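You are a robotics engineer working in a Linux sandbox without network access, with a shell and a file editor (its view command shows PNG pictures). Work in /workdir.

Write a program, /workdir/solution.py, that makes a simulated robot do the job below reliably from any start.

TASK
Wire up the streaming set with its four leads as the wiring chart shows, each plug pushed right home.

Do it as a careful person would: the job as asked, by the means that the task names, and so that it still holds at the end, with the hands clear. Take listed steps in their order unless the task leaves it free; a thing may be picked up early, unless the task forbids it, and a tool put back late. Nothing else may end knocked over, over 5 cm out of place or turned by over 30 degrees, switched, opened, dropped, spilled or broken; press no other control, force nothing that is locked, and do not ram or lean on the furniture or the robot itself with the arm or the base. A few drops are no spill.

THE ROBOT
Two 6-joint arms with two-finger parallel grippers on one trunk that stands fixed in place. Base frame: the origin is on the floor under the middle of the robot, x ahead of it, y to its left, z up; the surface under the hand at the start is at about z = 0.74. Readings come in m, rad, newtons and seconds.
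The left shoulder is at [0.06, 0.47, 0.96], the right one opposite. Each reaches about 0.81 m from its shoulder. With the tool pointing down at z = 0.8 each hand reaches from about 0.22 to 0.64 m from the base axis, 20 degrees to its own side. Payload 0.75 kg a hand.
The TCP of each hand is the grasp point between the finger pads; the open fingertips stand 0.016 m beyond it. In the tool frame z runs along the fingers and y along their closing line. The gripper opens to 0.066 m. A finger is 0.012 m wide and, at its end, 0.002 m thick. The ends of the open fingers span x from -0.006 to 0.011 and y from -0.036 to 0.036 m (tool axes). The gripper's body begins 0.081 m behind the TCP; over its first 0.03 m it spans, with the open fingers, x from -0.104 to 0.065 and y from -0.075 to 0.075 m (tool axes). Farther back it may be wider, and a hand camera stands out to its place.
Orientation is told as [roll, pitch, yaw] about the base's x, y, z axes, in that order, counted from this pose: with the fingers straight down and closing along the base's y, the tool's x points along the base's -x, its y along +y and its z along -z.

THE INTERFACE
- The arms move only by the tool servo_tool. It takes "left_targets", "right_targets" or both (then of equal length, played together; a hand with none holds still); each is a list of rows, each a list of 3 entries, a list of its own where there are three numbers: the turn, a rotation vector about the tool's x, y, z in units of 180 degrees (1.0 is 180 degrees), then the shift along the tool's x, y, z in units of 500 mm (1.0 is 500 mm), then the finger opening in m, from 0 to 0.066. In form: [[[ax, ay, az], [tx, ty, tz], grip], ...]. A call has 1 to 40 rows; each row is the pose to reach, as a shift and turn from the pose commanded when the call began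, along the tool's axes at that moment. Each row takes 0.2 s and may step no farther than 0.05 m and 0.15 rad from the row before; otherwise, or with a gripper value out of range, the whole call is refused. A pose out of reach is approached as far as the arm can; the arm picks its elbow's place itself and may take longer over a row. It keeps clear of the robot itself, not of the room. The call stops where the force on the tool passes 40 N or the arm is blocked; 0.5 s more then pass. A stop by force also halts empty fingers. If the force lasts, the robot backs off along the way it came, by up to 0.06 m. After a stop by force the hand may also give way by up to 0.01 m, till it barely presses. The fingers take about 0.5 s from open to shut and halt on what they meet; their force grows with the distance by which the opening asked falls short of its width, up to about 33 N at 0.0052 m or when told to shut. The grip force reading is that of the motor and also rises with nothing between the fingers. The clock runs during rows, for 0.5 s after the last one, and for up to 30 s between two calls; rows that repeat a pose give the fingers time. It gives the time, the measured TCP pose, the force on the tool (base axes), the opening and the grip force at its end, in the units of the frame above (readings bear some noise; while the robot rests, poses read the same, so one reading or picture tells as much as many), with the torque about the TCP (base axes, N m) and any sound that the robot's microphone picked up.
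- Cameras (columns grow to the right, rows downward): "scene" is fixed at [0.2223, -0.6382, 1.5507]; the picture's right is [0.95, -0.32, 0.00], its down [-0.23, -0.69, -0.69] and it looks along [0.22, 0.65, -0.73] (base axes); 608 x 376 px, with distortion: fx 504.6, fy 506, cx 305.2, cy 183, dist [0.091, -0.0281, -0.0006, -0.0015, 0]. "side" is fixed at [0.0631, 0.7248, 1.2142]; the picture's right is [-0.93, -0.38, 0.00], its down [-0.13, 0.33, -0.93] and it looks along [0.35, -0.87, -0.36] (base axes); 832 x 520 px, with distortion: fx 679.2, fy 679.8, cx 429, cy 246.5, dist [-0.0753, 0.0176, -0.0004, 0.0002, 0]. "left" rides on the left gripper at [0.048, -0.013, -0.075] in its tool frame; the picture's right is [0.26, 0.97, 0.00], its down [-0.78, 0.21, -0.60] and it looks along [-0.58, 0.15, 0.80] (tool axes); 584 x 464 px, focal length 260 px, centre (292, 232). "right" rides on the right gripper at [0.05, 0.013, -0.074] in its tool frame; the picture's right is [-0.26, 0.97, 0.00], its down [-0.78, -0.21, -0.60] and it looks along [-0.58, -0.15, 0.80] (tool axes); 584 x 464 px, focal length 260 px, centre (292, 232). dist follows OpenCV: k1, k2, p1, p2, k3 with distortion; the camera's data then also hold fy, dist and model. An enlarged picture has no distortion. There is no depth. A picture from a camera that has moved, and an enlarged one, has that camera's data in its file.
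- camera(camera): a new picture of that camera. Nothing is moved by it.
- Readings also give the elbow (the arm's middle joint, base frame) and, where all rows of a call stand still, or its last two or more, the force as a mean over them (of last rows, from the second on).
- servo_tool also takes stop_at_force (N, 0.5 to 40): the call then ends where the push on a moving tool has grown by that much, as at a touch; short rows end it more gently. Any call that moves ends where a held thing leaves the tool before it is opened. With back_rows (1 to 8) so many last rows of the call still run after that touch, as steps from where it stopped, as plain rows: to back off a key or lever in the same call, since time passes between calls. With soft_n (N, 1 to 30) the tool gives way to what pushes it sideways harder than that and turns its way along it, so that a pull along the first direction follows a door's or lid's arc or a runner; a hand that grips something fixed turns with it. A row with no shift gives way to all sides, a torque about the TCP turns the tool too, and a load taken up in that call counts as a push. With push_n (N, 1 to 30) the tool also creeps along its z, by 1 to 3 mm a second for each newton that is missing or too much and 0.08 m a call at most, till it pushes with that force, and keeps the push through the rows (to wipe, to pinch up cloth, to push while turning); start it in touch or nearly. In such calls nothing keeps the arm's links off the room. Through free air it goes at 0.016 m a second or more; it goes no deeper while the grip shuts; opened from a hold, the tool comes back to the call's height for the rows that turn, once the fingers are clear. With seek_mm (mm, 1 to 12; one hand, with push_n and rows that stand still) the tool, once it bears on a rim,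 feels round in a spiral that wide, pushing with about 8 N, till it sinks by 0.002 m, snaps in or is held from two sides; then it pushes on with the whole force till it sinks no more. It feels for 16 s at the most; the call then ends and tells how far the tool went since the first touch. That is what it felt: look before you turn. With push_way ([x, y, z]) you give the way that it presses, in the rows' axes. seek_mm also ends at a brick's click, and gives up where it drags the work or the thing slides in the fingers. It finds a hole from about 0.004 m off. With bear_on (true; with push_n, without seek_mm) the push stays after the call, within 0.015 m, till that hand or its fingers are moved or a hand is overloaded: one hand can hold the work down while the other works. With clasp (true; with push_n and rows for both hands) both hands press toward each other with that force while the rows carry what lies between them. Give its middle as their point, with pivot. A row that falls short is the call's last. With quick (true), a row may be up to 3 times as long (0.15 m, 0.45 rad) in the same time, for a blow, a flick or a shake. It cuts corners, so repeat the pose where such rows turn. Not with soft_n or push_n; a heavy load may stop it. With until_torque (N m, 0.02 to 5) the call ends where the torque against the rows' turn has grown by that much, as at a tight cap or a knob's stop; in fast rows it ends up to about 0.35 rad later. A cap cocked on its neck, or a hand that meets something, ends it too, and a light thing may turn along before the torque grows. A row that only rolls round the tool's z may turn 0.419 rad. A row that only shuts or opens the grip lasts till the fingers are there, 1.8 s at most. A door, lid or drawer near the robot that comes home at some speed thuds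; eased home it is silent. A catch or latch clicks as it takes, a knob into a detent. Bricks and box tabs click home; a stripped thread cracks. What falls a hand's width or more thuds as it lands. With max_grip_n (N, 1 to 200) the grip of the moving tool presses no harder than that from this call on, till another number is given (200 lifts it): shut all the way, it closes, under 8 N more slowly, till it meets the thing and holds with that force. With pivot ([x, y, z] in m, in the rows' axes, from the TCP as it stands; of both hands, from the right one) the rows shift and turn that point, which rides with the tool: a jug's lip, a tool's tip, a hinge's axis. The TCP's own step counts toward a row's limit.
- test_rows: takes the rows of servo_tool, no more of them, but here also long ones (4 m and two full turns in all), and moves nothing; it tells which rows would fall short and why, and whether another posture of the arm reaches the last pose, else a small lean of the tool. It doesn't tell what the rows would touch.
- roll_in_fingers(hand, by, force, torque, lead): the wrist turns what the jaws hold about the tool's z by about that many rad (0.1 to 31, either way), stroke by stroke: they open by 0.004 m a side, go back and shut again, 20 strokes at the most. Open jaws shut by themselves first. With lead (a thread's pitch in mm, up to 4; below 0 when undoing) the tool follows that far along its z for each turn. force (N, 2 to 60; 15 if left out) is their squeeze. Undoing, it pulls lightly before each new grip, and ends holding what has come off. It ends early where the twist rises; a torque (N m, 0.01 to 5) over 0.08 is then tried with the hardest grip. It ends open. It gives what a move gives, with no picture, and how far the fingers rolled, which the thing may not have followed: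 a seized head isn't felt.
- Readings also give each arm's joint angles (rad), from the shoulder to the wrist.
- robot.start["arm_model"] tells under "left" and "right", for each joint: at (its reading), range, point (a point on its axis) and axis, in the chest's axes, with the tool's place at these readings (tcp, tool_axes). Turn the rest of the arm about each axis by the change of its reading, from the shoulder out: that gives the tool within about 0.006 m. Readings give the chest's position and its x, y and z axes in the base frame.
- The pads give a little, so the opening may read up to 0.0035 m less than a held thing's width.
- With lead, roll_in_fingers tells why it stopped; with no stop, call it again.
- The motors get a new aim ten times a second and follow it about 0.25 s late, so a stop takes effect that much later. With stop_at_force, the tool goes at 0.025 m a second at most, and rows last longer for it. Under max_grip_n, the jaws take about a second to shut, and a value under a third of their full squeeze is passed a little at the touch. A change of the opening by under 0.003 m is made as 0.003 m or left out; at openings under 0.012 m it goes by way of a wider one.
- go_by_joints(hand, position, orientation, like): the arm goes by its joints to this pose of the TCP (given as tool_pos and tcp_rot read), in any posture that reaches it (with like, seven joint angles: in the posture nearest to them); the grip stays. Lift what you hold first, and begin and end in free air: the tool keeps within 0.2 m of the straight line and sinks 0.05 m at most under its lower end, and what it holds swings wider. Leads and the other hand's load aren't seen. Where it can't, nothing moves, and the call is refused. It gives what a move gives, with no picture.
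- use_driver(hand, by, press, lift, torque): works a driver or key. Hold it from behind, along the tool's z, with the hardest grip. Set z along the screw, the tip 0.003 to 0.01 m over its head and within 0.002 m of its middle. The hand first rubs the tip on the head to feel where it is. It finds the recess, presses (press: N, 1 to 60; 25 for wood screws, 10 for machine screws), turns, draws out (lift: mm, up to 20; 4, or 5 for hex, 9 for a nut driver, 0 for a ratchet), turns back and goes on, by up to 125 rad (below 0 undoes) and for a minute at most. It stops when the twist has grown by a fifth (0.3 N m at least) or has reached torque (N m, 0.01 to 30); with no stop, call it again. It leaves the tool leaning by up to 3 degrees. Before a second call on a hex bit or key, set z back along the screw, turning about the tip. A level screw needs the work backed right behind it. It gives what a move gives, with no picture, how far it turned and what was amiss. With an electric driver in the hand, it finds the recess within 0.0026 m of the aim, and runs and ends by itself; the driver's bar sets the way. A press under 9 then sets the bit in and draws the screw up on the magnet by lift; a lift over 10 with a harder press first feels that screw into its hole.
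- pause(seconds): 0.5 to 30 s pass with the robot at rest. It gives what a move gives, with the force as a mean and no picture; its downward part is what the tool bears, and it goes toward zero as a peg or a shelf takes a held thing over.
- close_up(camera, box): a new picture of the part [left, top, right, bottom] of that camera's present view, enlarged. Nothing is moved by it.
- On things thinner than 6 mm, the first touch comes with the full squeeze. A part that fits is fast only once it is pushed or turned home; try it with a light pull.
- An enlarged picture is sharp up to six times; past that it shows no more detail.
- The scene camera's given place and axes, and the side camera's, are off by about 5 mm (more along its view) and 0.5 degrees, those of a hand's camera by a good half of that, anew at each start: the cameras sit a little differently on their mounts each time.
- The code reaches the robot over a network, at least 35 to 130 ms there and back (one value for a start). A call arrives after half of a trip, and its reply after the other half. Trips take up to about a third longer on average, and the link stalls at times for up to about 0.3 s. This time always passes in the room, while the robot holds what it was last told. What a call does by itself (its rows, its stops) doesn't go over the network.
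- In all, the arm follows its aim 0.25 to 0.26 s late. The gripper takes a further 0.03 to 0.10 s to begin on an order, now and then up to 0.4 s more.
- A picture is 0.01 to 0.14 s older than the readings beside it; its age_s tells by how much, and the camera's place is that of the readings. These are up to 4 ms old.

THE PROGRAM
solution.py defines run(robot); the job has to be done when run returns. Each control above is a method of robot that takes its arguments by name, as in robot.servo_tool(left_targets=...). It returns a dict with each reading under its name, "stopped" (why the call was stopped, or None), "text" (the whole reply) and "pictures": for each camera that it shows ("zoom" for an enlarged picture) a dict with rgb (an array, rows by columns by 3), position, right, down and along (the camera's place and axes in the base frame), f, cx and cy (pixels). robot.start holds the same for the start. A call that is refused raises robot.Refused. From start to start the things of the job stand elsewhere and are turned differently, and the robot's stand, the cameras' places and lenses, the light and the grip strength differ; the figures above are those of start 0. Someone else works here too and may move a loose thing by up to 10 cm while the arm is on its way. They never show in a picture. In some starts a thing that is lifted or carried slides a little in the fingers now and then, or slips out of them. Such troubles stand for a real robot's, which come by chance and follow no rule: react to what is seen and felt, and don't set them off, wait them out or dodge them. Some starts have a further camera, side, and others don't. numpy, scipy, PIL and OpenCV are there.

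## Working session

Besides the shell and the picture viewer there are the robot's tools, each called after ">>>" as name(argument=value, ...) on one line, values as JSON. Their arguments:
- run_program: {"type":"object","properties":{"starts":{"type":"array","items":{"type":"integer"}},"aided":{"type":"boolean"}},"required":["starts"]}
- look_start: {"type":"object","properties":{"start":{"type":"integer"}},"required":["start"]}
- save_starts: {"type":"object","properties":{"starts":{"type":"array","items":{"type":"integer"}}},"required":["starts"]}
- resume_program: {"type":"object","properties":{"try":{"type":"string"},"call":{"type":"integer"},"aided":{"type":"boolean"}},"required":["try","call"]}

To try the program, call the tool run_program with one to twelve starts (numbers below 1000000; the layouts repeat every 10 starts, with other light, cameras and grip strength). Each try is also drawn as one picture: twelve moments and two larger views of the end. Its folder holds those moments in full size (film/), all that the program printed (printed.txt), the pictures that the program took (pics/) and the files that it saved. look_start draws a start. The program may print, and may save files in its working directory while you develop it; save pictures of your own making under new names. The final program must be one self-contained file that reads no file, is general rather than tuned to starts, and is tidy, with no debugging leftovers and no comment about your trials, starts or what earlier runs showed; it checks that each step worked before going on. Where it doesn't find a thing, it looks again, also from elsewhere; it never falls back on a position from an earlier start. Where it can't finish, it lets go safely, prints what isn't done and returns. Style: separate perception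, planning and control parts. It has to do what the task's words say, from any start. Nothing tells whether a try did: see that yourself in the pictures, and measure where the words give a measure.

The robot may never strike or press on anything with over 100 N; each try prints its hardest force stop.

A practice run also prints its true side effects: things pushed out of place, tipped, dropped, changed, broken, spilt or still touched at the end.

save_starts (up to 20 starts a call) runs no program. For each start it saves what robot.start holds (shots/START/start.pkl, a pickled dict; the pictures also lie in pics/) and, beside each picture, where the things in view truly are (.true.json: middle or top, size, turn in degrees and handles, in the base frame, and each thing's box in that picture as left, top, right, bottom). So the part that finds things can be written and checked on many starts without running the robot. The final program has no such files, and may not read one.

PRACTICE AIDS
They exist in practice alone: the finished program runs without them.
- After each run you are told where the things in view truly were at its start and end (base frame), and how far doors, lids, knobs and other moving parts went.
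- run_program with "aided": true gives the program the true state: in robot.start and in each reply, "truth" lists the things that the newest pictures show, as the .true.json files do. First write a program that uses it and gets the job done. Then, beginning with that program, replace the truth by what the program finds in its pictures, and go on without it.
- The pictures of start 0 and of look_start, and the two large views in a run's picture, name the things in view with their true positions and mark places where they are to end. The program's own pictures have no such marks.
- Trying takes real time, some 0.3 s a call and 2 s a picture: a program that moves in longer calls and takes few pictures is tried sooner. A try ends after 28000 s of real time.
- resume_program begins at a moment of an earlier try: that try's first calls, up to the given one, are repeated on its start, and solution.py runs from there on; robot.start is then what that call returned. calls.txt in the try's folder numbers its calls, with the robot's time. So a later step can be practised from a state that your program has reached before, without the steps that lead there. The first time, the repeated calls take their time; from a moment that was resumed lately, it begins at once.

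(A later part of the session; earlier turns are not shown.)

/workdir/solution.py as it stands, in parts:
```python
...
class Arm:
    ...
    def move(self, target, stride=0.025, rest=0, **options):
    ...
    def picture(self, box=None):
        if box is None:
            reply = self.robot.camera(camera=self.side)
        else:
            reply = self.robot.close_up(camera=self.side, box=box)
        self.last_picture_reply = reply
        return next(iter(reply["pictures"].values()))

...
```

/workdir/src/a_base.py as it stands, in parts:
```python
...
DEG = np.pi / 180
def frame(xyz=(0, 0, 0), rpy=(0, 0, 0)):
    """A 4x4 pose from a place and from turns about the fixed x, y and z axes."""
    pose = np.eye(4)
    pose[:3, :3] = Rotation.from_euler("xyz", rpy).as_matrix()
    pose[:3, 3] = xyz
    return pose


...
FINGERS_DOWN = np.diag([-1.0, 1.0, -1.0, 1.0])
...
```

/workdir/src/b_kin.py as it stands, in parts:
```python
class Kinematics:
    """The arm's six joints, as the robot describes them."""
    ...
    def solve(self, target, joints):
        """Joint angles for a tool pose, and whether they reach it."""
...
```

```bash
cd /workdir; cat exph.py exp3.py exp4.py; cat dev.py viewlog.py mont.py
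```

```text
import pickle
np.set_printoptions(suppress=True,precision=2,linewidth=200)
def show(T): return np.r_[T[:3,3]*1000,np.degrees(angles(T))]
LOG=[]
class Hand:
    def __init__(s,robot,side):
        s.arm=Arm(robot,side);s.mount=inv(camera_pose(robot.start['pictures'][side]))@s.arm.pose
        s.S=frame((0.495,-0.022,0.787),(0,0,1.5*DEG));s.dp=np.zeros(3);s.dR=np.eye(3)
    @property
    def pose(s):
        H=inv(s.S)@s.arm.pose;H[:3,3]+=s.dp;H[:3,:3]=s.dR@H[:3,:3];return H
    def correct(s,H):
        N=inv(s.S)@s.arm.pose;s.dp=H[:3,3]-N[:3,3];s.dR=H[:3,:3]@N[:3,:3].T
    def go(s,H,tries=1,**k):
        T=H.copy();T[:3,3]-=s.dp;T[:3,:3]=s.dR.T@T[:3,:3]
        for i in range(tries):
            st=s.arm.move(s.S@T,**k)
            e=show(s.pose@FINGERS_DOWN)-show(H@FINGERS_DOWN)
            print('  go',e,st,s.arm.force,(s.arm.rawlead*1000).round())
            if abs(e[:3]).max()<0.4: break
    def view(s,tag,at=None,zoom=3):
        box=None
        if at is not None:
            q=apply(s.mount@inv(s.pose),at);c=q[:2]/q[2]*260.5+[292,232];h=np.array([292,232])/zoom
            c=np.clip(c,h,[584,464]-h);box=[int(x) for x in np.r_[c-h,c+h]]
        p=s.arm.picture(box);v=View(p);v.hidden=paint(v,finger_hulls(s.arm.gap),s.mount,3)
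        LOG.append(dict(tag=tag,pic=p,reply=s.arm.reply,mount=s.mount,pose=s.pose,side=s.arm.side,truth=s.arm.last_picture_reply.get('truth')))
        return v
    def locate(s,vs,reach=0.008):
        f=fit_set(vs,align_set(vs[0],s.mount@inv(s.pose),reach))
        H=inv(f.pose)@s.mount;print('  set',round(f.share,2),f.count,show(H@FINGERS_DOWN)-show(s.pose@FINGERS_DOWN));s.correct(H)
def truth(r,kind):
    t=r.get('truth') or []
    if isinstance(t,dict): t=t['things']
    print('  TRUE',[(x['centre'],x.get('yaw'),x.get('tilt')) for x in t if x['name']==kind+' plug'])
PITCH=30*DEG
def grasp_of(kind):
    k=KINDS[kind]
    return frame((-k.length/2-1*MM,0,-k.height/2+3.8*MM),(0,-PITCH,0))@FINGERS_DOWN@frame((0,0,-16*MM))
def pick(h,kind,P):
    k=KINDS[kind];G=grasp_of(kind)
    h.arm.grip=0.066
    h.go(shifted(P@G,z=0.06,x=-0.02))
    v=h.view('above');h.locate([v],0.012)
    z=h.view('abovez',apply(P,[-.015,0,0]))
    cam=h.mount@inv(h.pose)
    f=fit_plug(z,kind,cam@P,[.005,.005,.003,.5*DEG,.5*DEG,5*DEG],[.005,.003,.0015,.001,.0006])
    P=inv(cam)@f.pose;print('plug',f.share,f.count,show(P))
    h.arm.grip=k.width+0.016
    h.go(shifted(P@G,z=0.015),tries=2)
    z=h.view('nearz',apply(P,[-.015,0,0]),2)
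    cam=h.mount@inv(h.pose)
    f=fit_plug(z,kind,cam@P,[.005,.005,.003,.5*DEG,.5*DEG,5*DEG],[.003,.0015,.001,.0006])
    P=inv(cam)@f.pose;print('plug',f.share,f.count,show(P))
    h.go(shifted(P@G,z=0.006),stride=0.005)
    h.go(P@G,stride=0.003,tries=2)
    h.view('open',apply(P,[-.015,0,0]),2)
    h.arm.set_grip(0.0,rest=5);print('gap',h.arm.gap,h.arm.reply[h.arm.side+'_grasp_force'],show(h.pose@FINGERS_DOWN))
    held=inv(h.pose)@P;held[1,3]=0
    return held
def inhand(h,kind,held,tag):
    z=h.view(tag,apply(h.pose@held,[-.012,0,0]),3.5)
    f=fit_plug(z,kind,h.mount@held,[.003,.001,.003,2*DEG,8*DEG,2*DEG],[.003,.0015,.001,.0006])
    new=inv(h.mount)@f.pose;print('held',round(f.share,2),f.count,show(inv(held)@new),'in set',show(h.pose@new));truth(h.arm.last_picture_reply,kind)
    return new,z

import pickle
np.set_printoptions(suppress=True,precision=2,linewidth=200)
def show(T): return np.r_[T[:3,3]*1000,np.degrees(angles(T))]
LOG=[]
class Hand:
    def __init__(s,robot,side):
        s.arm=Arm(robot,side);s.mount=inv(camera_pose(robot.start['pictures'][side]))@s.arm.pose
        s.S=frame((0.495,-0.022,0.787),(0,0,1.5*DEG));s.dp=np.zeros(3);s.dR=np.eye(3)
    @property
    def pose(s):
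        H=inv(s.S)@s.arm.pose;H[:3,3]+=s.dp;H[:3,:3]=s.dR@H[:3,:3];return H
    def correct(s,H):
        N=inv(s.S)@s.arm.pose;s.dp=H[:3,3]-N[:3,3];s.dR=H[:3,:3]@N[:3,:3].T
    def go(s,H,tries=1,**k):
        T=H.copy();T[:3,3]-=s.dp;T[:3,:3]=s.dR.T@T[:3,:3]
        for i in range(tries):
            st=s.arm.move(s.S@T,**k)
            e=show(s.pose@FINGERS_DOWN)-show(H@FINGERS_DOWN)
            print('  go',e,st,s.arm.force,(s.arm.rawlead*1000).round())
            if abs(e[:3]).max()<0.4: break
    def view(s,tag,at=None,zoom=3):
        box=None
        if at is not None:
            q=apply(s.mount@inv(s.pose),at);c=q[:2]/q[2]*260.5+[292,232];h=np.array([292,232])/zoom
            c=np.clip(c,h,[584,464]-h);box=[int(x) for x in np.r_[c-h,c+h]]
        p=s.arm.picture(box);v=View(p);v.hidden=paint(v,finger_hulls(s.arm.gap),s.mount,3)
        LOG.append(dict(tag=tag,pic=p,reply=s.arm.reply,mount=s.mount,pose=s.pose,side=s.arm.side,truth=s.arm.last_picture_reply.get('truth')))
        return v
    def locate(s,vs,reach=0.008):
        f=fit_set(vs,align_set(vs[0],s.mount@inv(s.pose),reach))
        H=inv(f.pose)@s.mount;print('  set',round(f.share,2),f.count,show(H@FINGERS_DOWN)-show(s.pose@FINGERS_DOWN));s.correct(H)
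def truth(r,kind):
    t=r.get('truth') or []
    if isinstance(t,dict): t=t['things']
    print('  TRUE',[(x['centre'],x.get('yaw'),x.get('tilt')) for x in t if x['name']==kind+' plug'])
PITCH=30*DEG
def grasp_of(kind):
    k=KINDS[kind]
    return frame((-k.length/2-1*MM,0,-k.height/2+3.8*MM),(0,-PITCH,0))@FINGERS_DOWN@frame((0,0,-16*MM))
def pick(h,kind,P):
    k=KINDS[kind];G=grasp_of(kind)
    h.arm.grip=0.066
    h.go(shifted(P@G,z=0.06,x=-0.02))
    v=h.view('above');h.locate([v],0.012)
    z=h.view('abovez',apply(P,[-.015,0,0]))
    cam=h.mount@inv(h.pose)
    f=fit_plug(z,kind,cam@P,[.005,.005,.003,.5*DEG,.5*DEG,5*DEG],[.005,.003,.0015,.001,.0006])
    P=inv(cam)@f.pose;print('plug',f.share,f.count,show(P))
    h.arm.grip=k.width+0.016
    h.go(shifted(P@G,z=0.015),tries=2)
    z=h.view('nearz',apply(P,[-.015,0,0]),2)
    cam=h.mount@inv(h.pose)
    f=fit_plug(z,kind,cam@P,[.005,.005,.003,.5*DEG,.5*DEG,5*DEG],[.003,.0015,.001,.0006])
    P=inv(cam)@f.pose;print('plug',f.share,f.count,show(P))
    h.go(shifted(P@G,z=0.006),stride=0.005)
    h.go(P@G,stride=0.003,tries=2)
    h.view('open',apply(P,[-.015,0,0]),2)
    h.arm.set_grip(0.0,rest=5);print('gap',h.arm.gap,h.arm.reply[h.arm.side+'_grasp_force'],show(h.pose@FINGERS_DOWN))
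    held=inv(h.pose)@P;held[1,3]=0
    return held
def inhand(h,kind,held,tag):
    z=h.view(tag,apply(h.pose@held,[-.012,0,0]),3.5)
    f=fit_plug(z,kind,h.mount@held,[.003,.001,.003,2*DEG,8*DEG,2*DEG],[.003,.0015,.001,.0006])
    new=inv(h.mount)@f.pose;print('held',round(f.share,2),f.count,show(inv(held)@new),'in set',show(h.pose@new));truth(h.arm.last_picture_reply,kind)
    return new,z
def run(robot):
  try:
    h=Hand(robot,'left');kind='video';k=KINDS[kind]
    h.go(frame((-0.10,0.1,0.1),(0,-20*DEG,0))@FINGERS_DOWN)
    p=h.arm.picture();h.mount=fit_fingers(View(p),h.arm.gap,h.mount).pose
    h.locate([h.view('survey')],0.025)
    held=pick(h,kind,frame((-0.087,0.1925,TABLE+k.height/2),(0,0,4.8*DEG)))
    held,_=inhand(h,kind,held,'grasped')
    h.go(shifted(h.pose,z=0.05))
    held,_=inhand(h,kind,held,'lifted')
    y=SOCKETS[0].y
    h.go(frame((-k.tongue-0.03,y,0.025))@inv(held))
    h.locate([h.view('high'),h.view('highz',[0,y,0],2)])
    for d in(0.02,0.01,0.003):
        h.go(frame((-k.tongue-d,y,0))@inv(held),stride=0.006,tries=2)
        h.view('pre');held,z=inhand(h,kind,held,'prez')
    for i in range(12):
        h.arm.play([frame(h.S[:3,0]*0.002)@h.arm.aim])
        print('push',show(h.pose@held),h.arm.force,[l for l in h.arm.reply['text'].split('\n') if 'sound' in l or 'click' in l])
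        if i%2: inhand(h,kind,held,'push')
    h.arm.set_grip(k.width+0.016,rest=3)
    h.go(shifted(h.pose,z=0.04,x=-0.02));h.view('after');truth(h.arm.last_picture_reply,kind)
  finally: pickle.dump(LOG,open('out.pkl','wb'))
def run(robot):
  try:
    old=pickle.load(open('/workdir/runs/006_start0/out.pkl','rb'))
  except Exception as e: print(e)
  print(robot.start.keys())
  st=pickle.load(open('/workdir/shots/0/start.pkl','rb'))
  for k in ('arm_model','pictures'): robot.start[k]=st[k]
  try:
    h=Hand(robot,'left');kind='video';k=KINDS[kind]
    h.mount=old[14]['mount'];h.correct(old[14]['pose'])
    held=inv(grasp_of(kind))
    held,_=inhand(h,kind,held,'s');held,_=inhand(h,kind,held,'s')
    way=list(h.arm.pose[:3,:3].T@h.S[:3,0])
    for i in range(2):
        h.arm.play([h.arm.aim]*5,push_n=15,push_way=way,seek_mm=3)
        print([l for l in h.arm.reply['text'].split('\n') if not l.startswith(('right','chest'))]);print(show(h.pose@held))
        held,_=inhand(h,kind,held,'s')
    h.arm.set_grip(k.width+0.016,rest=3)
    h.go(shifted(h.pose,z=0.04,x=-0.02));h.view('after');truth(h.arm.last_picture_reply,kind)
  finally: pickle.dump(LOG,open('out.pkl','wb'))
import glob,pickle,sys,os
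for _f in sorted(glob.glob('/workdir/src/*.py')): exec(compile(open(_f).read(),_f,'exec'))
from mont import mont
np.set_printoptions(suppress=True,precision=2,linewidth=200)
def show(T): return np.r_[T[:3,3]*1000,np.degrees(angles(T))]
def bgr(v): return np.clip(v.rgb[...,::-1],0,255).astype('u1').copy()
def dots(im,px,col,r=0.8):
    for u in px:
        if abs(u).max()<2e3: cv2.circle(im,tuple((u*8).astype(int)),int(r*8),col,-1,cv2.LINE_AA,3)
def tool(reply,side): return frame(reply[side+"_tool_pos"],reply[side+"_tcp_rot"])@FINGERS_DOWN
from dev import *
run=sys.argv[1];o=pickle.load(open(glob.glob(f'runs/{run}*')[0]+'/out.pkl','rb'))
idx=eval(sys.argv[2]) if len(sys.argv)>2 else range(len(o))
ims=[]
for i in idx:
    e=o[i];v=View(e['pic']);im=(255*(bgr(v)/255.)**.7).astype('u1')
    if len(sys.argv)<5:
        v.hidden=paint(v,finger_hulls(e['reply'][e['side']+'_finger_gap']),e['mount'],3)
        px=v.project(apply(e['mount']@inv(e['pose']),EDGE_POINTS));dots(im,px[v.shows(px)],(255,0,255))
    im=im[::-1,::-1].copy();cv2.putText(im,f"{i} {e['tag']}",(4,14),0,.5,(0,255,255),1);ims.append(im)
mont(ims,int(sys.argv[3]) if len(sys.argv)>3 else 3,'v/a.png',1 if len(sys.argv)<4 or int(sys.argv[3])<4 else 3/int(sys.argv[3]))
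import sys,cv2,numpy as np
def mont(ims,cols,out,scale=1):
    h=max(i.shape[0] for i in ims);w=max(i.shape[1] for i in ims)
    ims=[cv2.copyMakeBorder(i,0,h-i.shape[0],0,w-i.shape[1],0) for i in ims]
    while len(ims)%cols: ims.append(ims[0]*0)
    m=np.vstack([np.hstack(ims[i:i+cols]) for i in range(0,len(ims),cols)])
    if scale!=1: m=cv2.resize(m,None,fx=scale,fy=scale,interpolation=cv2.INTER_AREA if scale<1 else cv2.INTER_CUBIC)
    cv2.imwrite(out,m)
if __name__=='__main__':
    ims=[]
    for f in sys.argv[3:]:
        im=cv2.imread(f); cv2.putText(im,f.split('/')[-1][:-4],(4,14),0,0.5,(255,0,255),1); ims.append(im)
    mont(ims,int(sys.argv[1]),'v/a.png',float(sys.argv[2]))
```

>>> resume_program(try="006_start0", call=32, aided=true)

```text
start 0: the program ran to its end; ended at 54 s after 9 calls; force stops 0; side effects: none; picture: runs/007_start0/film.png
truly, at the start (base frame, m): video lead middle [0.271, 0.126, 0.743]; video plug middle [0.389, 0.165, 0.745], turned -85.0 degrees; video plug middle [0.394, 0.109, 0.745], turned -85.0 degrees; network lead middle [0.326, 0.031, 0.743]; network plug middle [0.452, 0.03, 0.746], turned -104.0 degrees; network plug middle [0.438, -0.025, 0.746], turned -104.0 degrees; sound lead middle [0.303, -0.119, 0.745]; sound plug middle [0.408, -0.071, 0.745], turned -84.0 degrees; sound plug middle [0.436, -0.112, 0.745], turned -79.0 degrees; usb lead middle [0.299, -0.157, 0.743]; usb plug middle [0.424, -0.178, 0.745], turned -108.0 degrees; usb plug middle [0.396, -0.226, 0.745], turned -110.0 degrees; game cartridge middle [0.325, 0.365, 0.748], turned -6.0 degrees; portable drive middle [0.455, 0.365, 0.748], turned 5.0 degrees; brown postal box right front ear middle [0.288, 0.469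, 0.741], turned to -0.0 degrees (shut 90.0, open 0.0); brown postal box right side middle [0.378, 0.469, 0.741], turned to 0.0 degrees (shut 90.0, open 0.0)
truly, at the end (base frame, m): video lead middle [0.308, 0.155, 0.743]; video plug middle [0.442, 0.133, 0.745], turned -109.0 degrees; video plug middle [0.396, 0.108, 0.745], turned -83.0 degrees; network lead middle [0.326, 0.031, 0.743]; network plug middle [0.452, 0.03, 0.746], turned -104.0 degrees; network plug middle [0.438, -0.025, 0.746], turned -104.0 degrees; sound lead middle [0.303, -0.119, 0.745]; sound plug middle [0.408, -0.071, 0.745], turned -84.0 degrees; sound plug middle [0.436, -0.112, 0.745], turned -79.0 degrees; usb lead middle [0.299, -0.157, 0.743]; usb plug middle [0.424, -0.178, 0.745], turned -108.0 degrees; usb plug middle [0.396, -0.226, 0.745], turned -110.0 degrees; portable drive middle [0.455, 0.365, 0.748], turned 5.0 degrees; game cartridge middle [0.325, 0.365, 0.748], turned -6.0 degrees; brown postal box right back ear middle [0.466, 0.47, 0.741], turned to 0.0 degrees (shut 90.0, open 0.0); brown postal box right side middle [0.378, 0.469, 0.741], turned to 0.0 degrees (shut 90.0, open 0.0)
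truly, parts that move: brown postal box right front ear turns from 90 (shut) to 0 (open) degrees: -0 at the start, -0 to -0 on the way, -0 at the end; brown postal box right side turns from 90 (shut) to 0 (open) degrees: 0 at the start, 0 to 0 on the way, 0 at the end; brown postal box right back ear turns from 90 (shut) to 0 (open) degrees: 0 at the start, 0 to 0 on the way, 0 at the end
dict_keys(['stopped', 'text', 'time_s', 'left_tool_pos', 'left_tcp_rot', 'left_wrist_force', 'left_torque', 'left_finger_gap', 'left_grasp_force', 'left_joint angles', 'left_elbow', 'right_tool_pos', 'right_tcp_rot', 'right_wrist_force', 'right_torque', 'right_finger_gap', 'right_grasp_force', 'right_joint angles', 'right_elbow', 'chest position', 'chest axes', '3.49 times; it has an f, cx and cy of its own', 'truth', 'pictures', 'arm_model'])
held 0.79 119 [-1.39  0.12  0.8   0.08  1.8   0.48] in set [-11.47 158.49   0.5   -0.24   0.1    0.05]
  TRUE [([0.464, 0.136, 0.786], -90.0, 92), ([0.395, 0.108, 0.745], -80.0, 90)]
held 0.81 122 [ 0.22  0.05 -0.09 -0.01 -0.17 -0.01] in set [-11.24 158.54   0.42  -0.25  -0.07   0.05]
  TRUE [([0.464, 0.136, 0.786], -90.0, 92), ([0.395, 0.108, 0.745], -80.0, 90)]
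['time_s: 33.8', 'left_tool_pos: [0.4817, 0.1316, 0.7985]', 'left_tcp_rot: [-0.047, -0.574, 0.056]', 'left_wrist_force: [-11.2, 6.1, 7.1]', 'left_mean force: [-11.95, 6.82, 6.48]', 'left_torque: [0.09, 0.08, 0.14]', 'left_finger_gap: 0.0196', 'left_grasp_force: 2.3', 'left_joint angles: [0.82, 0.658, 0.0, 1.621, -0.784, 0.579, 1.468]', 'left_elbow: [0.217, 0.3019, 1.161]', "left joints allow a turn about the tool's z of: [4.538, -1.571]"]
[ 14.61 156.39  -0.52   0.16   0.97  -0.04]
held 0.0 0 [-0.  0.  0.  0.  0. -0.] in set [ 14.61 156.39  -0.52   0.16   0.97  -0.04]
  TRUE [([0.442, 0.133, 0.745], -109.0, 90), ([0.396, 0.108, 0.745], -83.0, 90)]
['time_s: 51.0', 'left_tool_pos: [0.4833, 0.1306, 0.799]', 'left_tcp_rot: [-0.113, -0.562, -0.004]', 'left_wrist_force: [-16.5, -9.0, 4.1]', 'left_mean force: [-12.6, -1.87, 0.37]', 'left_torque: [0.25, 0.16, 0.16]', 'left_finger_gap: 0.018', 'left_grasp_force: 0.0', 'left_joint angles: [0.784, 0.63, 0.0, 1.67, -0.733, 0.449, 1.351]', 'left_elbow: [0.2189, 0.3112, 1.167]', "left joints allow a turn about the tool's z of: [4.363, -1.745]", 'the left tool went since the first touch: [0.0012, -0.0015, 0.0002]']
[ 15.86 152.47  -0.33  -3.28   1.77  -5.43]
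held 0.0 0 [-0.  0.  0. -0.  0. -0.] in set [ 15.86 152.47  -0.33  -3.28   1.77  -5.43]
  TRUE [([0.442, 0.133, 0.745], -109.0, 90), ([0.396, 0.108, 0.745], -83.0, 90)]
  go [20.58 33.6  -4.9   3.05  0.45  2.94] None [-1.  -9.1 -7.8] [ 68. -20.  11.  12. -40.  -5.]
  TRUE [([0.442, 0.133, 0.745], -109.0, 90), ([0.396, 0.108, 0.745], -83.0, 90)]
```

```bash
cd /workdir; sed -i "s/h.mount=old\[14\]\['mount'\];/h.arm.grip=0.0;h.mount=old[14]['mount'];/; s/print(robot.start.keys())/pass/" exp4.py; cat src/*.py exph.py exp4.py > solution.py
```

```text
(no output)
```

>>> resume_program(try="006_start0", call=32, aided=true)

```text
start 0: the program ran to its end; ended at 50 s after 9 calls; force stops 0; side effects: none; picture: runs/008_start0/film.png
truly, at the start (base frame, m): video lead middle [0.271, 0.126, 0.743]; video plug middle [0.389, 0.165, 0.745], turned -85.0 degrees; video plug middle [0.394, 0.109, 0.745], turned -85.0 degrees; network lead middle [0.326, 0.031, 0.743]; network plug middle [0.452, 0.03, 0.746], turned -104.0 degrees; network plug middle [0.438, -0.025, 0.746], turned -104.0 degrees; sound lead middle [0.303, -0.119, 0.745]; sound plug middle [0.408, -0.071, 0.745], turned -84.0 degrees; sound plug middle [0.436, -0.112, 0.745], turned -79.0 degrees; usb lead middle [0.299, -0.157, 0.743]; usb plug middle [0.424, -0.178, 0.745], turned -108.0 degrees; usb plug middle [0.396, -0.226, 0.745], turned -110.0 degrees; game cartridge middle [0.325, 0.365, 0.748], turned -6.0 degrees; portable drive middle [0.455, 0.365, 0.748], turned 5.0 degrees; brown postal box right front ear middle [0.288, 0.469, 0.741], turned to -0.0 degrees (shut 90.0, open 0.0); brown postal box right side middle [0.378, 0.469, 0.741], turned to 0.0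 degrees (shut 90.0, open 0.0)
truly, at the end (base frame, m): video lead middle [0.331, 0.149, 0.754]; video plug middle [0.478, 0.135, 0.786], turned -91.0 degrees; video plug middle [0.396, 0.107, 0.745], turned -78.0 degrees; network lead middle [0.326, 0.031, 0.743]; network plug middle [0.452, 0.03, 0.746], turned -104.0 degrees; network plug middle [0.438, -0.025, 0.746], turned -104.0 degrees; sound lead middle [0.303, -0.119, 0.745]; sound plug middle [0.408, -0.071, 0.745], turned -84.0 degrees; sound plug middle [0.436, -0.112, 0.745], turned -79.0 degrees; usb lead middle [0.299, -0.157, 0.743]; usb plug middle [0.424, -0.178, 0.745], turned -108.0 degrees; usb plug middle [0.396, -0.226, 0.745], turned -110.0 degrees; portable drive middle [0.455, 0.365, 0.748], turned 5.0 degrees; game cartridge middle [0.325, 0.365, 0.748], turned -6.0 degrees; brown postal box right back ear middle [0.466, 0.47, 0.741], turned to 0.0 degrees (shut 90.0, open 0.0); brown postal box right side middle [0.378, 0.469, 0.741], turned to 0.0 degrees (shut 90.0, open 0.0)
truly, parts that move: brown postal box right front ear turns from 90 (shut) to 0 (open) degrees: -0 at the start, -0 to -0 on the way, -0 at the end; brown postal box right side turns from 90 (shut) to 0 (open) degrees: 0 at the start, 0 to 0 on the way, 0 at the end; brown postal box right back ear turns from 90 (shut) to 0 (open) degrees: 0 at the start, 0 to 0 on the way, 0 at the end
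held 0.79 118 [-1.46  0.09  0.83  0.05  1.85  0.46] in set [-11.54 158.46   0.53  -0.28   0.16   0.03]
  TRUE [([0.464, 0.136, 0.786], -90.0, 92), ([0.395, 0.108, 0.745], -80.0, 90)]
held 0.8 121 [ 0.11  0.04 -0.04  0.01 -0.09  0.02] in set [-11.42 158.5    0.49  -0.27   0.07   0.04]
  TRUE [([0.464, 0.136, 0.786], -90.0, 92), ([0.395, 0.108, 0.745], -80.0, 90)]
['time_s: 39.1', 'left_tool_pos: [0.468, 0.1327, 0.7995]', 'left_tcp_rot: [-0.014, -0.551, 0.021]', 'left_wrist_force: [-13.6, 2.0, 3.6]', 'left_mean force: [-12.55, 4.82, 3.29]', 'left_torque: [0.24, 0.13, 0.22]', 'left_finger_gap: 0.0189', 'left_grasp_force: 32.8', 'left_joint angles: [0.838, 0.637, 0.0, 1.648, -0.75, 0.602, 1.428]', 'left_elbow: [0.2111, 0.3018, 1.1661]', "left joints allow a turn about the tool's z of: [4.363, -1.571]", 'the left tool went since the first touch: [0.0043, 0.0004, -0.0001]']
[  0.59 157.61  -0.11   1.69   2.48  -1.  ]
held 0.82 129 [-0.66 -0.08  1.17 -0.71 -2.78 -0.06] in set [ -0.02 157.5    1.08   0.98  -0.29  -1.14]
  TRUE [([0.474, 0.135, 0.786], -91.0, 92), ([0.396, 0.107, 0.745], -79.0, 90)]
['time_s: 47.3', 'left_tool_pos: [0.4718, 0.133, 0.8002]', 'left_tcp_rot: [-0.04, -0.536, 0.019]', 'left_wrist_force: [-0.7, -1.6, 0.9]', 'left_mean force: [-13.98, 2.34, 0.1]', 'left_torque: [-0.04, 0.08, 0.07]', 'left_finger_gap: 0.0189', 'left_grasp_force: 33.1', 'left_joint angles: [0.819, 0.632, 0.0, 1.646, -0.705, 0.574, 1.374]', 'left_elbow: [0.2139, 0.305, 1.167]', "left joints allow a turn about the tool's z of: [4.363, -1.571]", 'the left tool went since the first touch: [0.004, 0.0005, 0.0004]', 'heard: snap', 'stopped in row 5 (left hand): it sank and bears again, or is held from two sides; the commanded pose is now the measured one']
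[  3.61 157.15   1.42  -0.33   0.59  -1.94]
held 0.78 124 [-0.13 -0.02  0.14  0.2  -0.32  0.1 ] in set [  3.48 157.13   1.57  -0.13   0.28  -1.84]
  TRUE [([0.478, 0.135, 0.786], -92.0, 92), ([0.396, 0.107, 0.745], -78.0, 90)]
  go [ 2.35  1.96 -4.4   0.29  0.22  0.12] None [ 4.1 -4.5 -3.4] [ 12. -23.  13.   3.   4.  -2.]
  TRUE [([0.478, 0.135, 0.786], -91.0, 92), ([0.396, 0.107, 0.745], -78.0, 90)]
```

```bash
cd /workdir; python viewlog.py 008 "[0,2,3,4]" 2 no; cat runs/008_start0/calls.txt | tail -12 | cut -c1-250
```

```text
30 20.9 s servo_tool
31 21.0 s camera
32 21.1 s close_up
33 21.1 s close_up
34 21.2 s close_up
35 39.1 s servo_tool
36 39.2 s close_up
37 47.3 s servo_tool
38 47.4 s close_up
39 48.8 s servo_tool
40 49.7 s servo_tool
41 50.0 s camera
```

View /workdir/v/a.png

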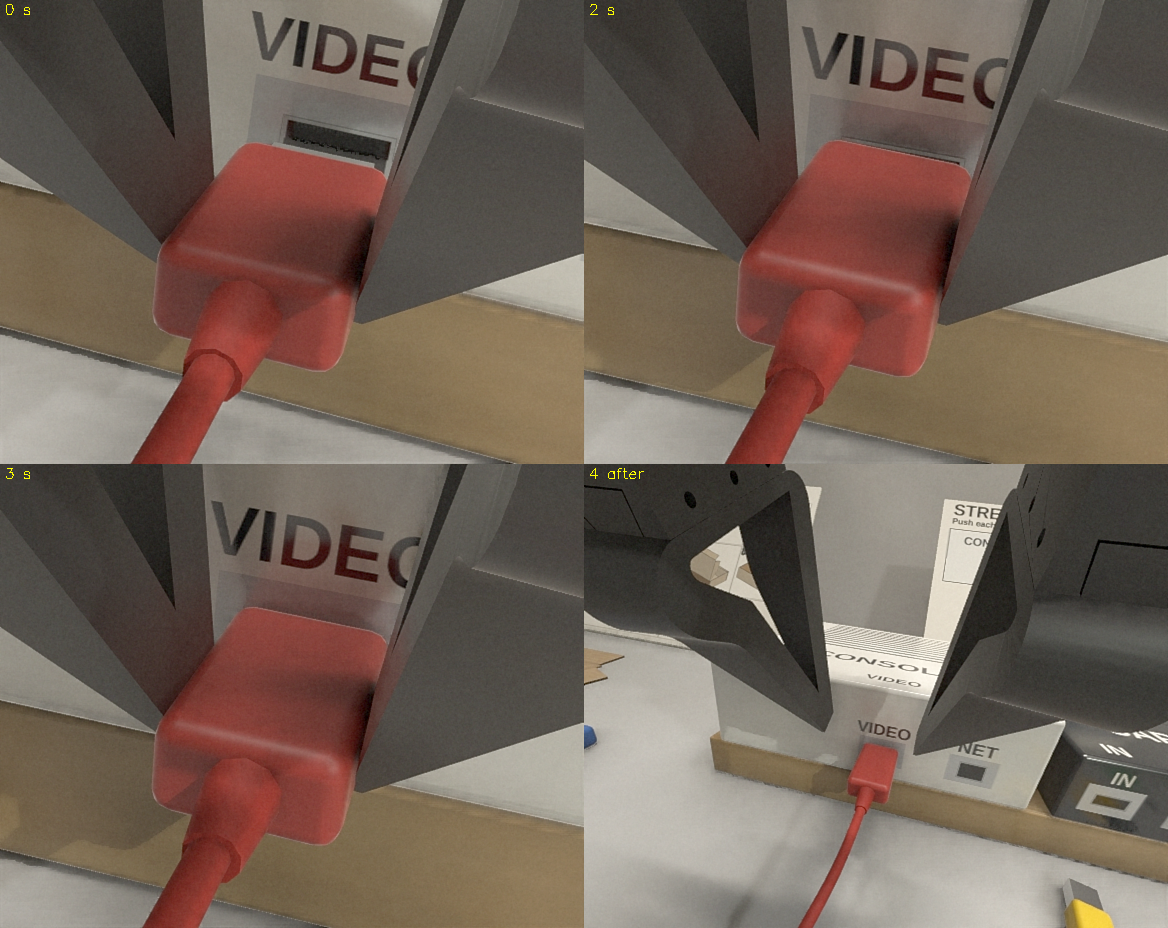

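View /workdir/runs/008_start0/film.png

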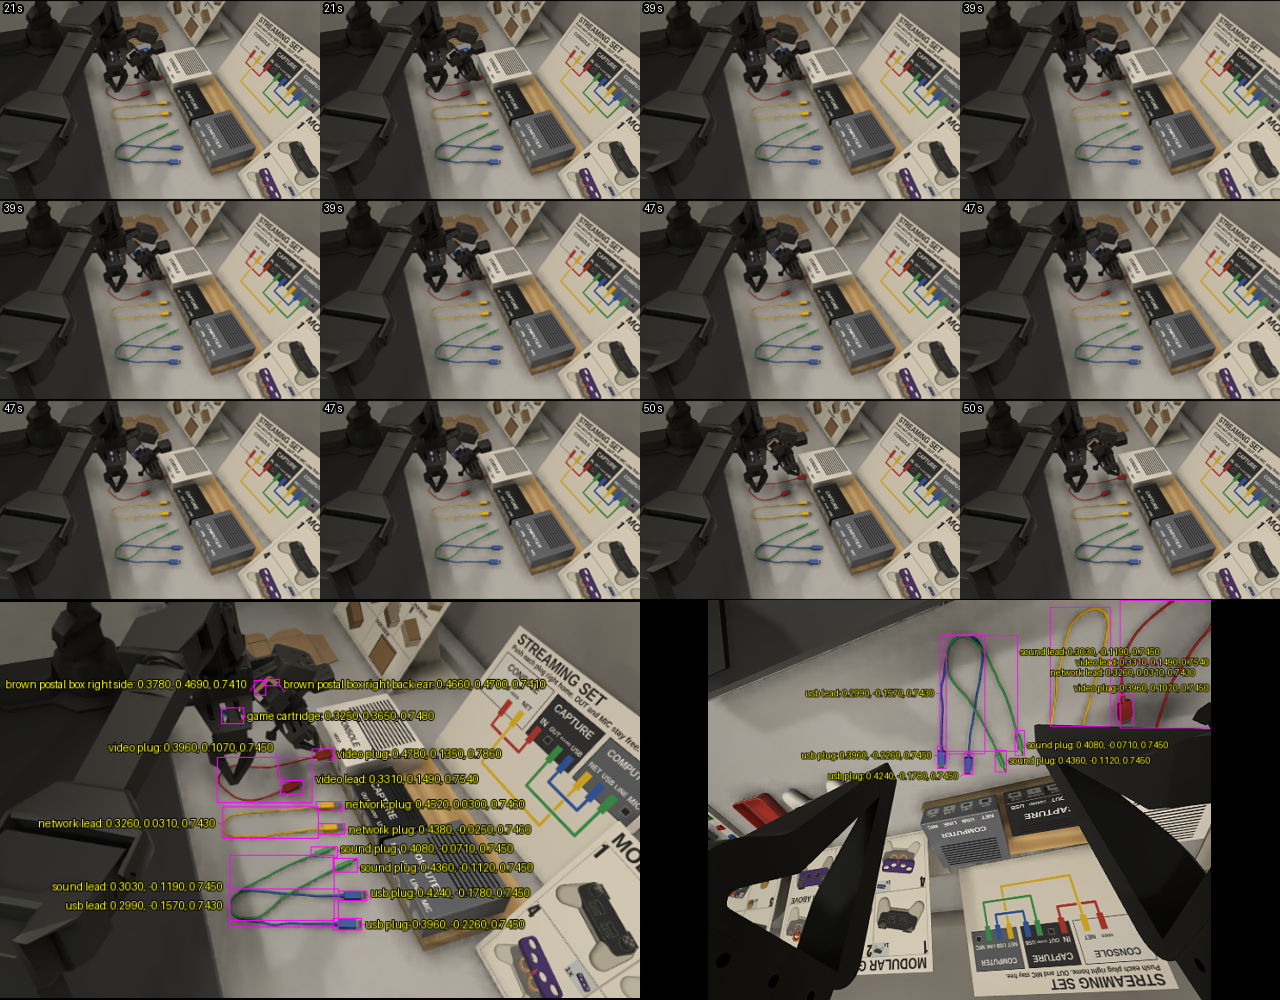

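```bash
cd /workdir; ls shots/0 shots/0/pics; python mont.py 3 1 $(for i in 0 1 2 3 4 5 6 7 8 9; do ls shots/$i/pics/*scene.png; done)
```

```text
shots/0:
pics
start.pkl

shots/0/pics:
000_left.json
000_left.png
000_left.true.json
000_right.json
000_right.png
000_right.true.json
000_scene.json
000_scene.png
000_scene.true.json
000_side.json
000_side.png
000_side.true.json
```

View /workdir/v/a.png

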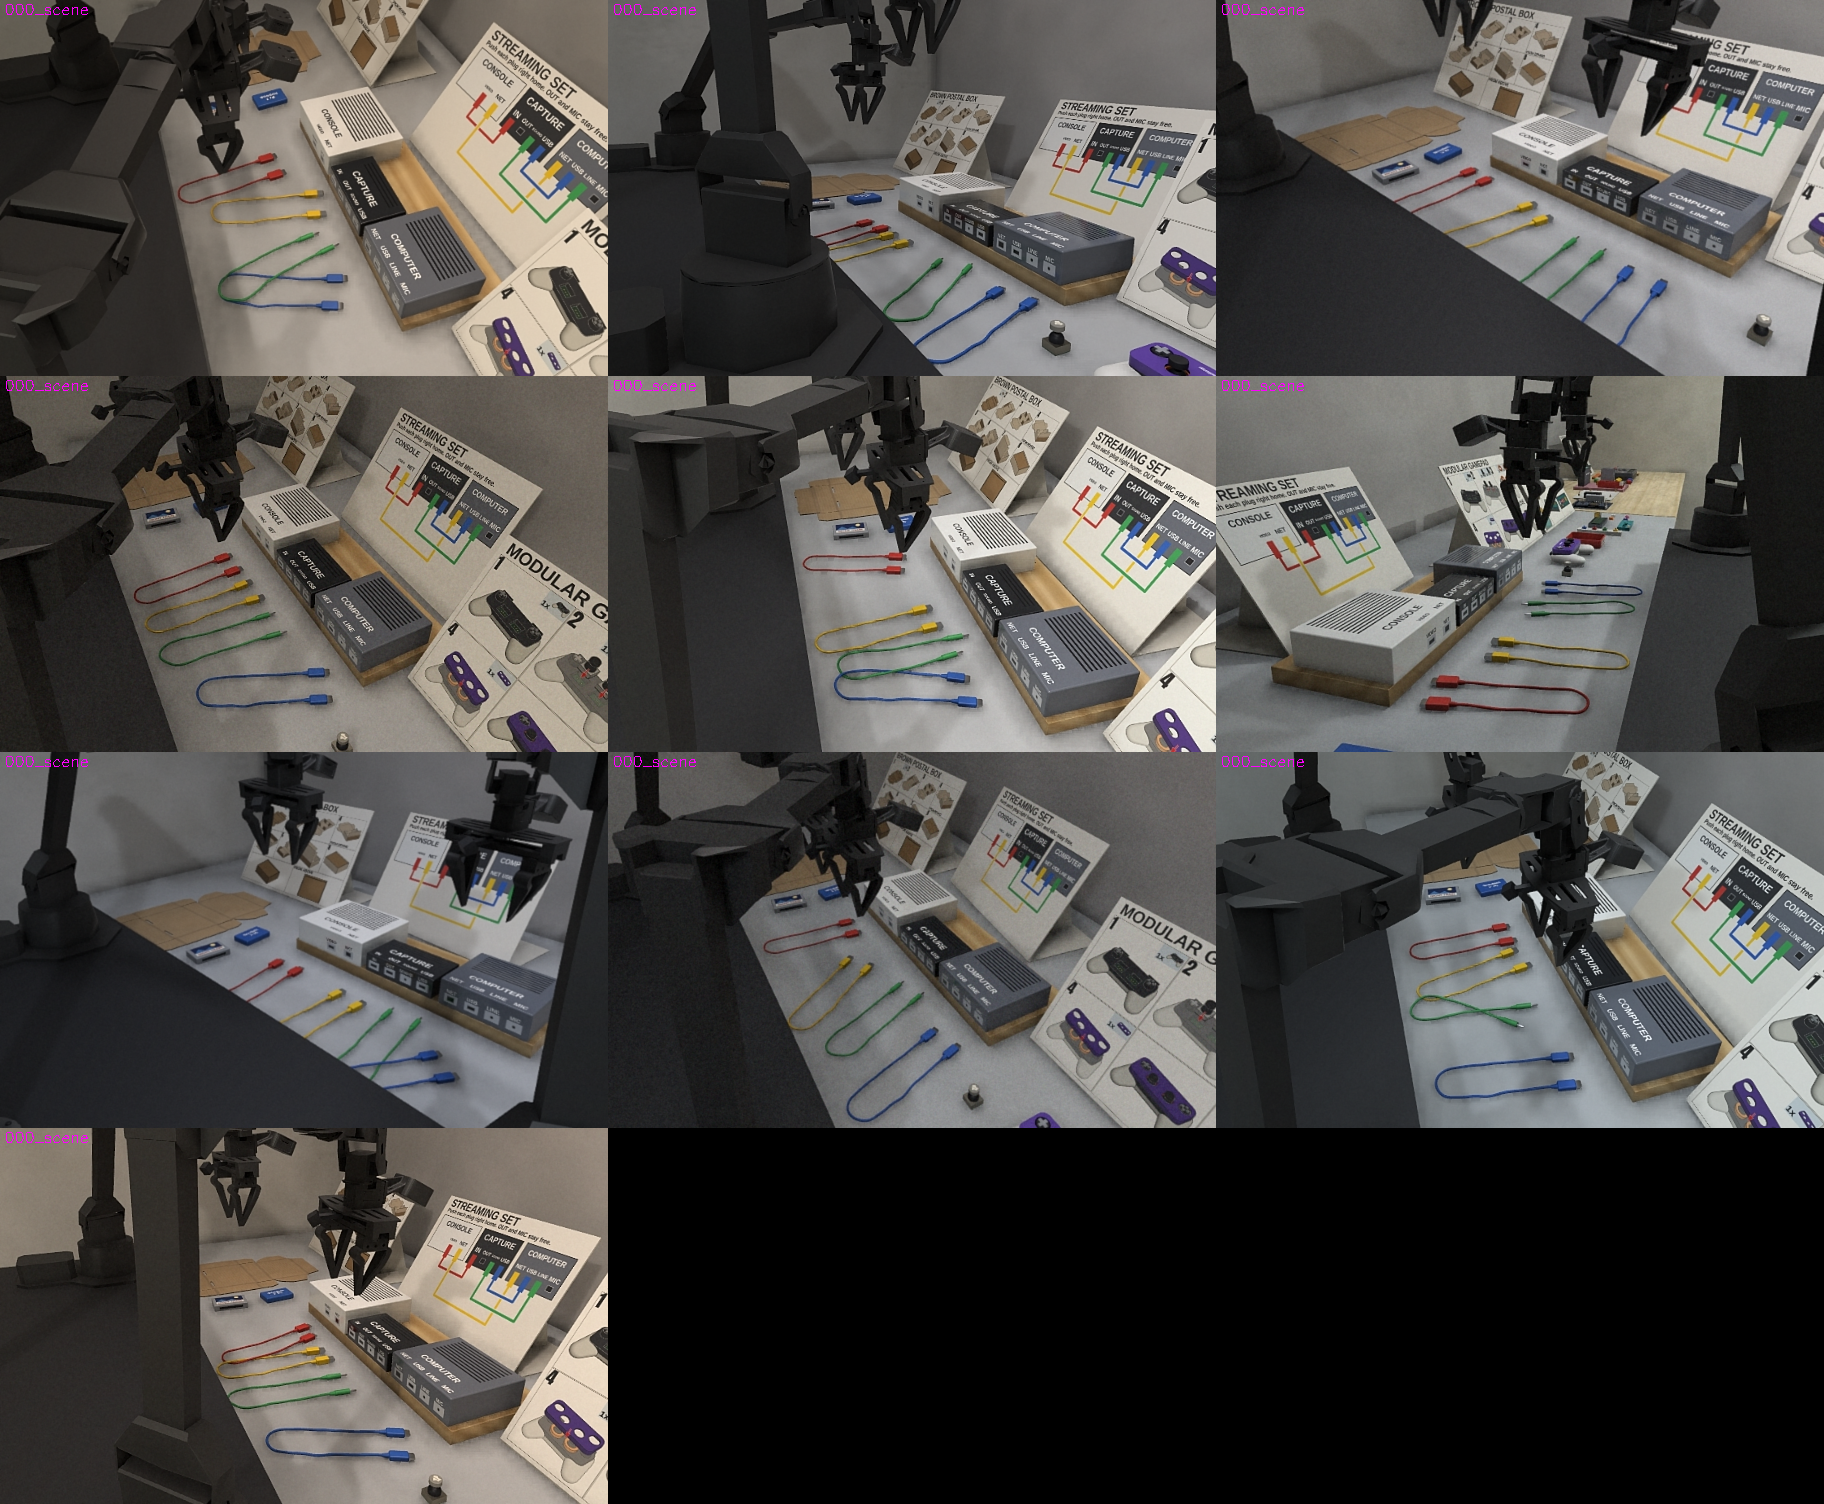

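```bash
cd /workdir; cat > t7.py <<'E'
from dev import *
import json
for s in range(10):
    T={}
    for f in glob.glob(f'shots/{s}/pics/*.true.json'):
        d=json.load(open(f)); d=d['things'] if isinstance(d,dict) else d
        for t in d: T[(t['name'],tuple(t['centre']))]=t
    if s==0: print(list(T.values())[1])
    print(s,' '.join(f"{k[0][0]}({k[1][0]:.3f},{k[1][1]:.3f},{k[1][2]:.3f},{t.get('yaw',0)+90:.0f})" for k,t in sorted(T.items(),key=lambda a:-a[0][1][1]) if 'plug' in k[0]))
    print('   ',[(k[0][:10],k[1]) for k in T if k[0] in('portable drive','game cartridge') or 'stick' in k[0]])
st=pickle.load(open('shots/0/start.pkl','rb'))
K=Kinematics(st,'left');print(K.limits,K.points,K.axes)
q0=np.array(st['left_joint angles'])[K.used]
for z,name in((0.757,'table'),(0.80,'socket')):
  for pitch in (20,30,40):
    for x in ((0.35,0.40,0.45) if name=='table' else (0.46,0.48,0.50)):
      row=[]
      for yaw in ((-35,0,35) if name=='table' else (-8,0,8)):
        q=q0;ok=[]
        for y in np.arange(0.35,-0.4,-0.01):
            q,good=K.solve(frame((x,y,z),(0,-pitch*DEG,yaw*DEG))@FINGERS_DOWN,q)
            if good: ok.append(y)
            elif ok: break
        row.append((round(ok[0],2),round(ok[-1],2)) if ok else None)
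      print(name,pitch,x,[tuple(float(a) for a in r) if r else None for r in row])
E
python t7.py
```

```text
{'name': 'video plug', 'centre': [0.389, 0.165, 0.745], 'size': [0.02, 0.011, 0.051], 'yaw': -85.0, 'tilt': 90, 'foot_top_z': [0.74, 0.751], 'box': [292, 135, 311, 175]}
0 v(0.389,0.165,0.745,5) v(0.394,0.109,0.745,5) n(0.452,0.030,0.746,-14) n(0.438,-0.025,0.746,-14) s(0.408,-0.071,0.745,6) s(0.436,-0.112,0.745,11) u(0.424,-0.178,0.745,-18) u(0.396,-0.226,0.745,-20)
    [('game cartr', (0.325, 0.365, 0.748)), ('portable d', (0.455, 0.365, 0.748))]
1 v(0.379,0.077,0.745,15) v(0.394,0.023,0.745,15) n(0.387,-0.027,0.746,6) n(0.393,-0.083,0.746,6) s(0.408,-0.194,0.745,37) s(0.442,-0.239,0.745,37) u(0.427,-0.336,0.745,22) u(0.448,-0.388,0.745,22)
    [('game cartr', (0.325, 0.265, 0.748)), ('portable d', (0.455, 0.265, 0.748)), ('worn stick', (0.405, -0.49, 0.757))]
2 v(0.436,0.305,0.745,-4) v(0.432,0.250,0.745,-4) n(0.419,0.113,0.746,-16) n(0.404,0.059,0.746,-16) s(0.390,-0.024,0.745,3) s(0.394,-0.080,0.745,3) u(0.385,-0.140,0.745,7) u(0.392,-0.195,0.745,7)
    [('worn stick', (0.405, -0.34, 0.757)), ('game cartr', (0.325, 0.415, 0.748)), ('new stick ', (0.439, -0.47, 0.775))]
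3 v(0.403,0.141,0.745,3) v(0.406,0.085,0.745,3) n(0.408,0.032,0.746,3) n(0.411,-0.022,0.746,-6) s(0.413,-0.074,0.745,-4) s(0.411,-0.130,0.745,-8) u(0.438,-0.246,0.745,-25) u(0.415,-0.297,0.745,-25)
    [('worn stick', (0.405, -0.39, 0.757)), ('game cartr', (0.325, 0.365, 0.748))]
4 v(0.404,0.222,0.745,-19) v(0.386,0.169,0.745,-19) n(0.402,0.017,0.746,3) n(0.405,-0.039,0.746,3) s(0.443,-0.076,0.745,-2) s(0.417,-0.118,0.745,8) u(0.408,-0.169,0.745,-25) u(0.408,-0.222,0.745,-21)
    [('worn stick', (0.405, -0.39, 0.757)), ('game cartr', (0.325, 0.365, 0.748))]
5 v(0.434,0.227,0.745,15) v(0.448,0.172,0.745,15) n(0.403,0.079,0.746,11) n(0.414,0.024,0.746,11) s(0.400,-0.116,0.745,26) s(0.424,-0.167,0.745,26) u(0.407,-0.251,0.745,16) u(0.422,-0.304,0.745,16)
    [('worn stick', (0.405, -0.39, 0.757)), ('game cartr', (0.325, 0.365, 0.748)), ('portable d', (0.455, 0.365, 0.748))]
6 v(0.404,0.218,0.745,7) v(0.410,0.163,0.745,7) n(0.403,0.037,0.746,-4) n(0.399,-0.019,0.746,-4) s(0.427,-0.073,0.745,7) s(0.438,-0.129,0.745,9) u(0.376,-0.194,0.745,-27) u(0.348,-0.240,0.745,-31)
    [('worn stick', (0.405, -0.39, 0.757)), ('new stick ', (0.439, -0.52, 0.775))]
7 v(0.423,0.205,0.745,-6) v(0.417,0.149,0.745,-6) n(0.359,0.048,0.746,33) n(0.390,0.000,0.746,33) s(0.422,-0.082,0.745,21) s(0.442,-0.135,0.745,21) u(0.412,-0.235,0.745,16) u(0.427,-0.288,0.745,16)
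    [('game cartr', (0.325, 0.365, 0.748)), ('worn stick', (0.405, -0.39, 0.757)), ('portable d', (0.455, 0.365, 0.748))]
8 v(0.424,0.193,0.745,0) v(0.424,0.137,0.745,0) n(0.415,0.096,0.746,12) n(0.427,0.041,0.746,11) s(0.401,-0.065,0.745,172) s(0.364,-0.098,0.746,134) u(0.420,-0.198,0.745,-11) u(0.409,-0.252,0.745,-11)
    [('worn stick', (0.405, -0.39, 0.757)), ('game cartr', (0.325, 0.365, 0.748)), ('portable d', (0.455, 0.365, 0.748)), ('new stick ', (0.439, -0.52, 0.775))]
9 v(0.441,0.159,0.745,15) v(0.432,0.108,0.745,20) n(0.420,0.046,0.746,-11) n(0.421,0.003,0.746,-6) s(0.417,-0.060,0.745,-10) s(0.408,-0.116,0.745,-10) u(0.431,-0.253,0.745,-27) u(0.405,-0.303,0.745,-27)
    [('worn stick', (0.405, -0.39, 0.757)), ('new stick ', (0.439, -0.52, 0.775)), ('game cartr', (0.325, 0.365, 0.748))]
[[-3.05  3.05]
 [-1.82  1.22]
 [ 0.03  3.11]
 [-3.05  3.05]
 [-1.83  2.2 ]
 [-3.05  3.05]] [[0.06 0.47 0.91]
 [0.06 0.47 0.96]
 [0.15 0.36 1.23]
 [0.27 0.2  1.2 ]
 [0.33 0.13 1.19]
 [0.33 0.13 1.09]] [[ 0.    0.   -1.  ]
 [ 0.78  0.62  0.  ]
 [ 0.78  0.62  0.  ]
 [-0.61  0.78  0.14]
 [ 0.78  0.62 -0.  ]
 [ 0.01 -0.02  1.  ]]
table 20 0.35 [(0.35, -0.11), (0.35, -0.08), (0.35, -0.03)]
table 20 0.4 [(0.35, -0.09), (0.35, -0.06), (0.35, -0.01)]
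table 20 0.45 [(0.35, -0.06), (0.35, -0.03), (0.35, 0.02)]
table 30 0.35 [(0.35, -0.14), (0.35, -0.09), (0.35, -0.02)]
table 30 0.4 [(0.35, 0.24), (0.35, -0.07), (0.35, -0.0)]
table 30 0.45 [(0.35, -0.09), (0.35, -0.04), (0.35, 0.03)]
table 40 0.35 [(0.35, -0.16), (0.34, -0.09), (0.35, -0.01)]
table 40 0.4 [(0.35, -0.14), (0.35, -0.07), (0.35, 0.01)]
table 40 0.45 [(0.35, 0.22), (0.35, -0.05), (0.35, 0.04)]
socket 20 0.46 [(0.35, -0.04), (0.35, -0.03), (0.35, -0.02)]
socket 20 0.48 [(0.35, -0.02), (0.35, -0.01), (0.35, -0.0)]
socket 20 0.5 [(0.35, -0.01), (0.35, -0.0), (0.35, 0.01)]
socket 30 0.46 [(0.35, -0.06), (0.35, -0.05), (0.35, -0.03)]
socket 30 0.48 [(0.35, -0.05), (0.35, -0.03), (0.35, -0.02)]
socket 30 0.5 [(0.35, -0.03), (0.35, -0.02), (0.35, -0.01)]
socket 40 0.46 [(0.35, -0.07), (0.35, -0.06), (0.35, -0.04)]
socket 40 0.48 [(0.35, -0.06), (0.35, -0.05), (0.35, -0.03)]
socket 40 0.5 [(0.35, -0.05), (0.35, -0.03), (0.35, -0.02)]
```

```bash
cd /workdir; cat > exp5.py <<'E'

import pickle
def run(robot):
  LOG=[];rng=np.random.default_rng(1)
  try:
    arms={s:Arm(robot,s) for s in('left','right')}
    def pose(sg,x,y,z,p,w): return frame((x,sg*y,z),(0,-p*DEG,sg*w*DEG))@FINGERS_DOWN
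    arms['right'].move(pose(-1,0.33,0.30,1.0,0,0),stride=0.04)
    for side,sg in(('left',1),('right',-1)):
        a=arms[side];a.reply=arms['right' if side=='left' else 'left'].reply
        P=[(0.40,0.12,0.92,20,0),(0.36,0.12,0.93,-5,0),(0.36,0.24,0.93,-5,0),(0.36,0.02,0.93,-5,0)]
        while len(P)<24:
            p=(rng.uniform(.33,.42),rng.uniform(-.04,.26),rng.uniform(.795,.86),rng.uniform(15,35),rng.uniform(-30,30))
            q,ok=a.chain.solve(pose(sg,*p),a.joints)
            if ok and q[4]>0.25 and a.chain.solve(pose(sg,p[0]+.02,p[1]-.02,*p[2:]),q)[1]: P.append(p)
        P+=[(0.43,y,0.80,28,0) for y in(0.2,0.12,0.04,-0.02,0.04,0.12)]
        for p in P:
            T=pose(sg,*p);st=a.move(T,stride=0.04)
            pic=a.picture()
            LOG.append(dict(tag=str(np.round(p,2)),pic=pic,reply={k:v for k,v in a.reply.items() if k!='pictures'},side=side,truth=a.last_picture_reply.get('truth'),lead=a.rawlead))
            if st: print(p,st)
        a.move(pose(sg,0.33,0.30,1.0,0,0),stride=0.04)
  finally: pickle.dump((robot.start,LOG),open('out.pkl','wb'))
E
cat src/*.py exp5.py > solution.py
```

```text
(no output)
```

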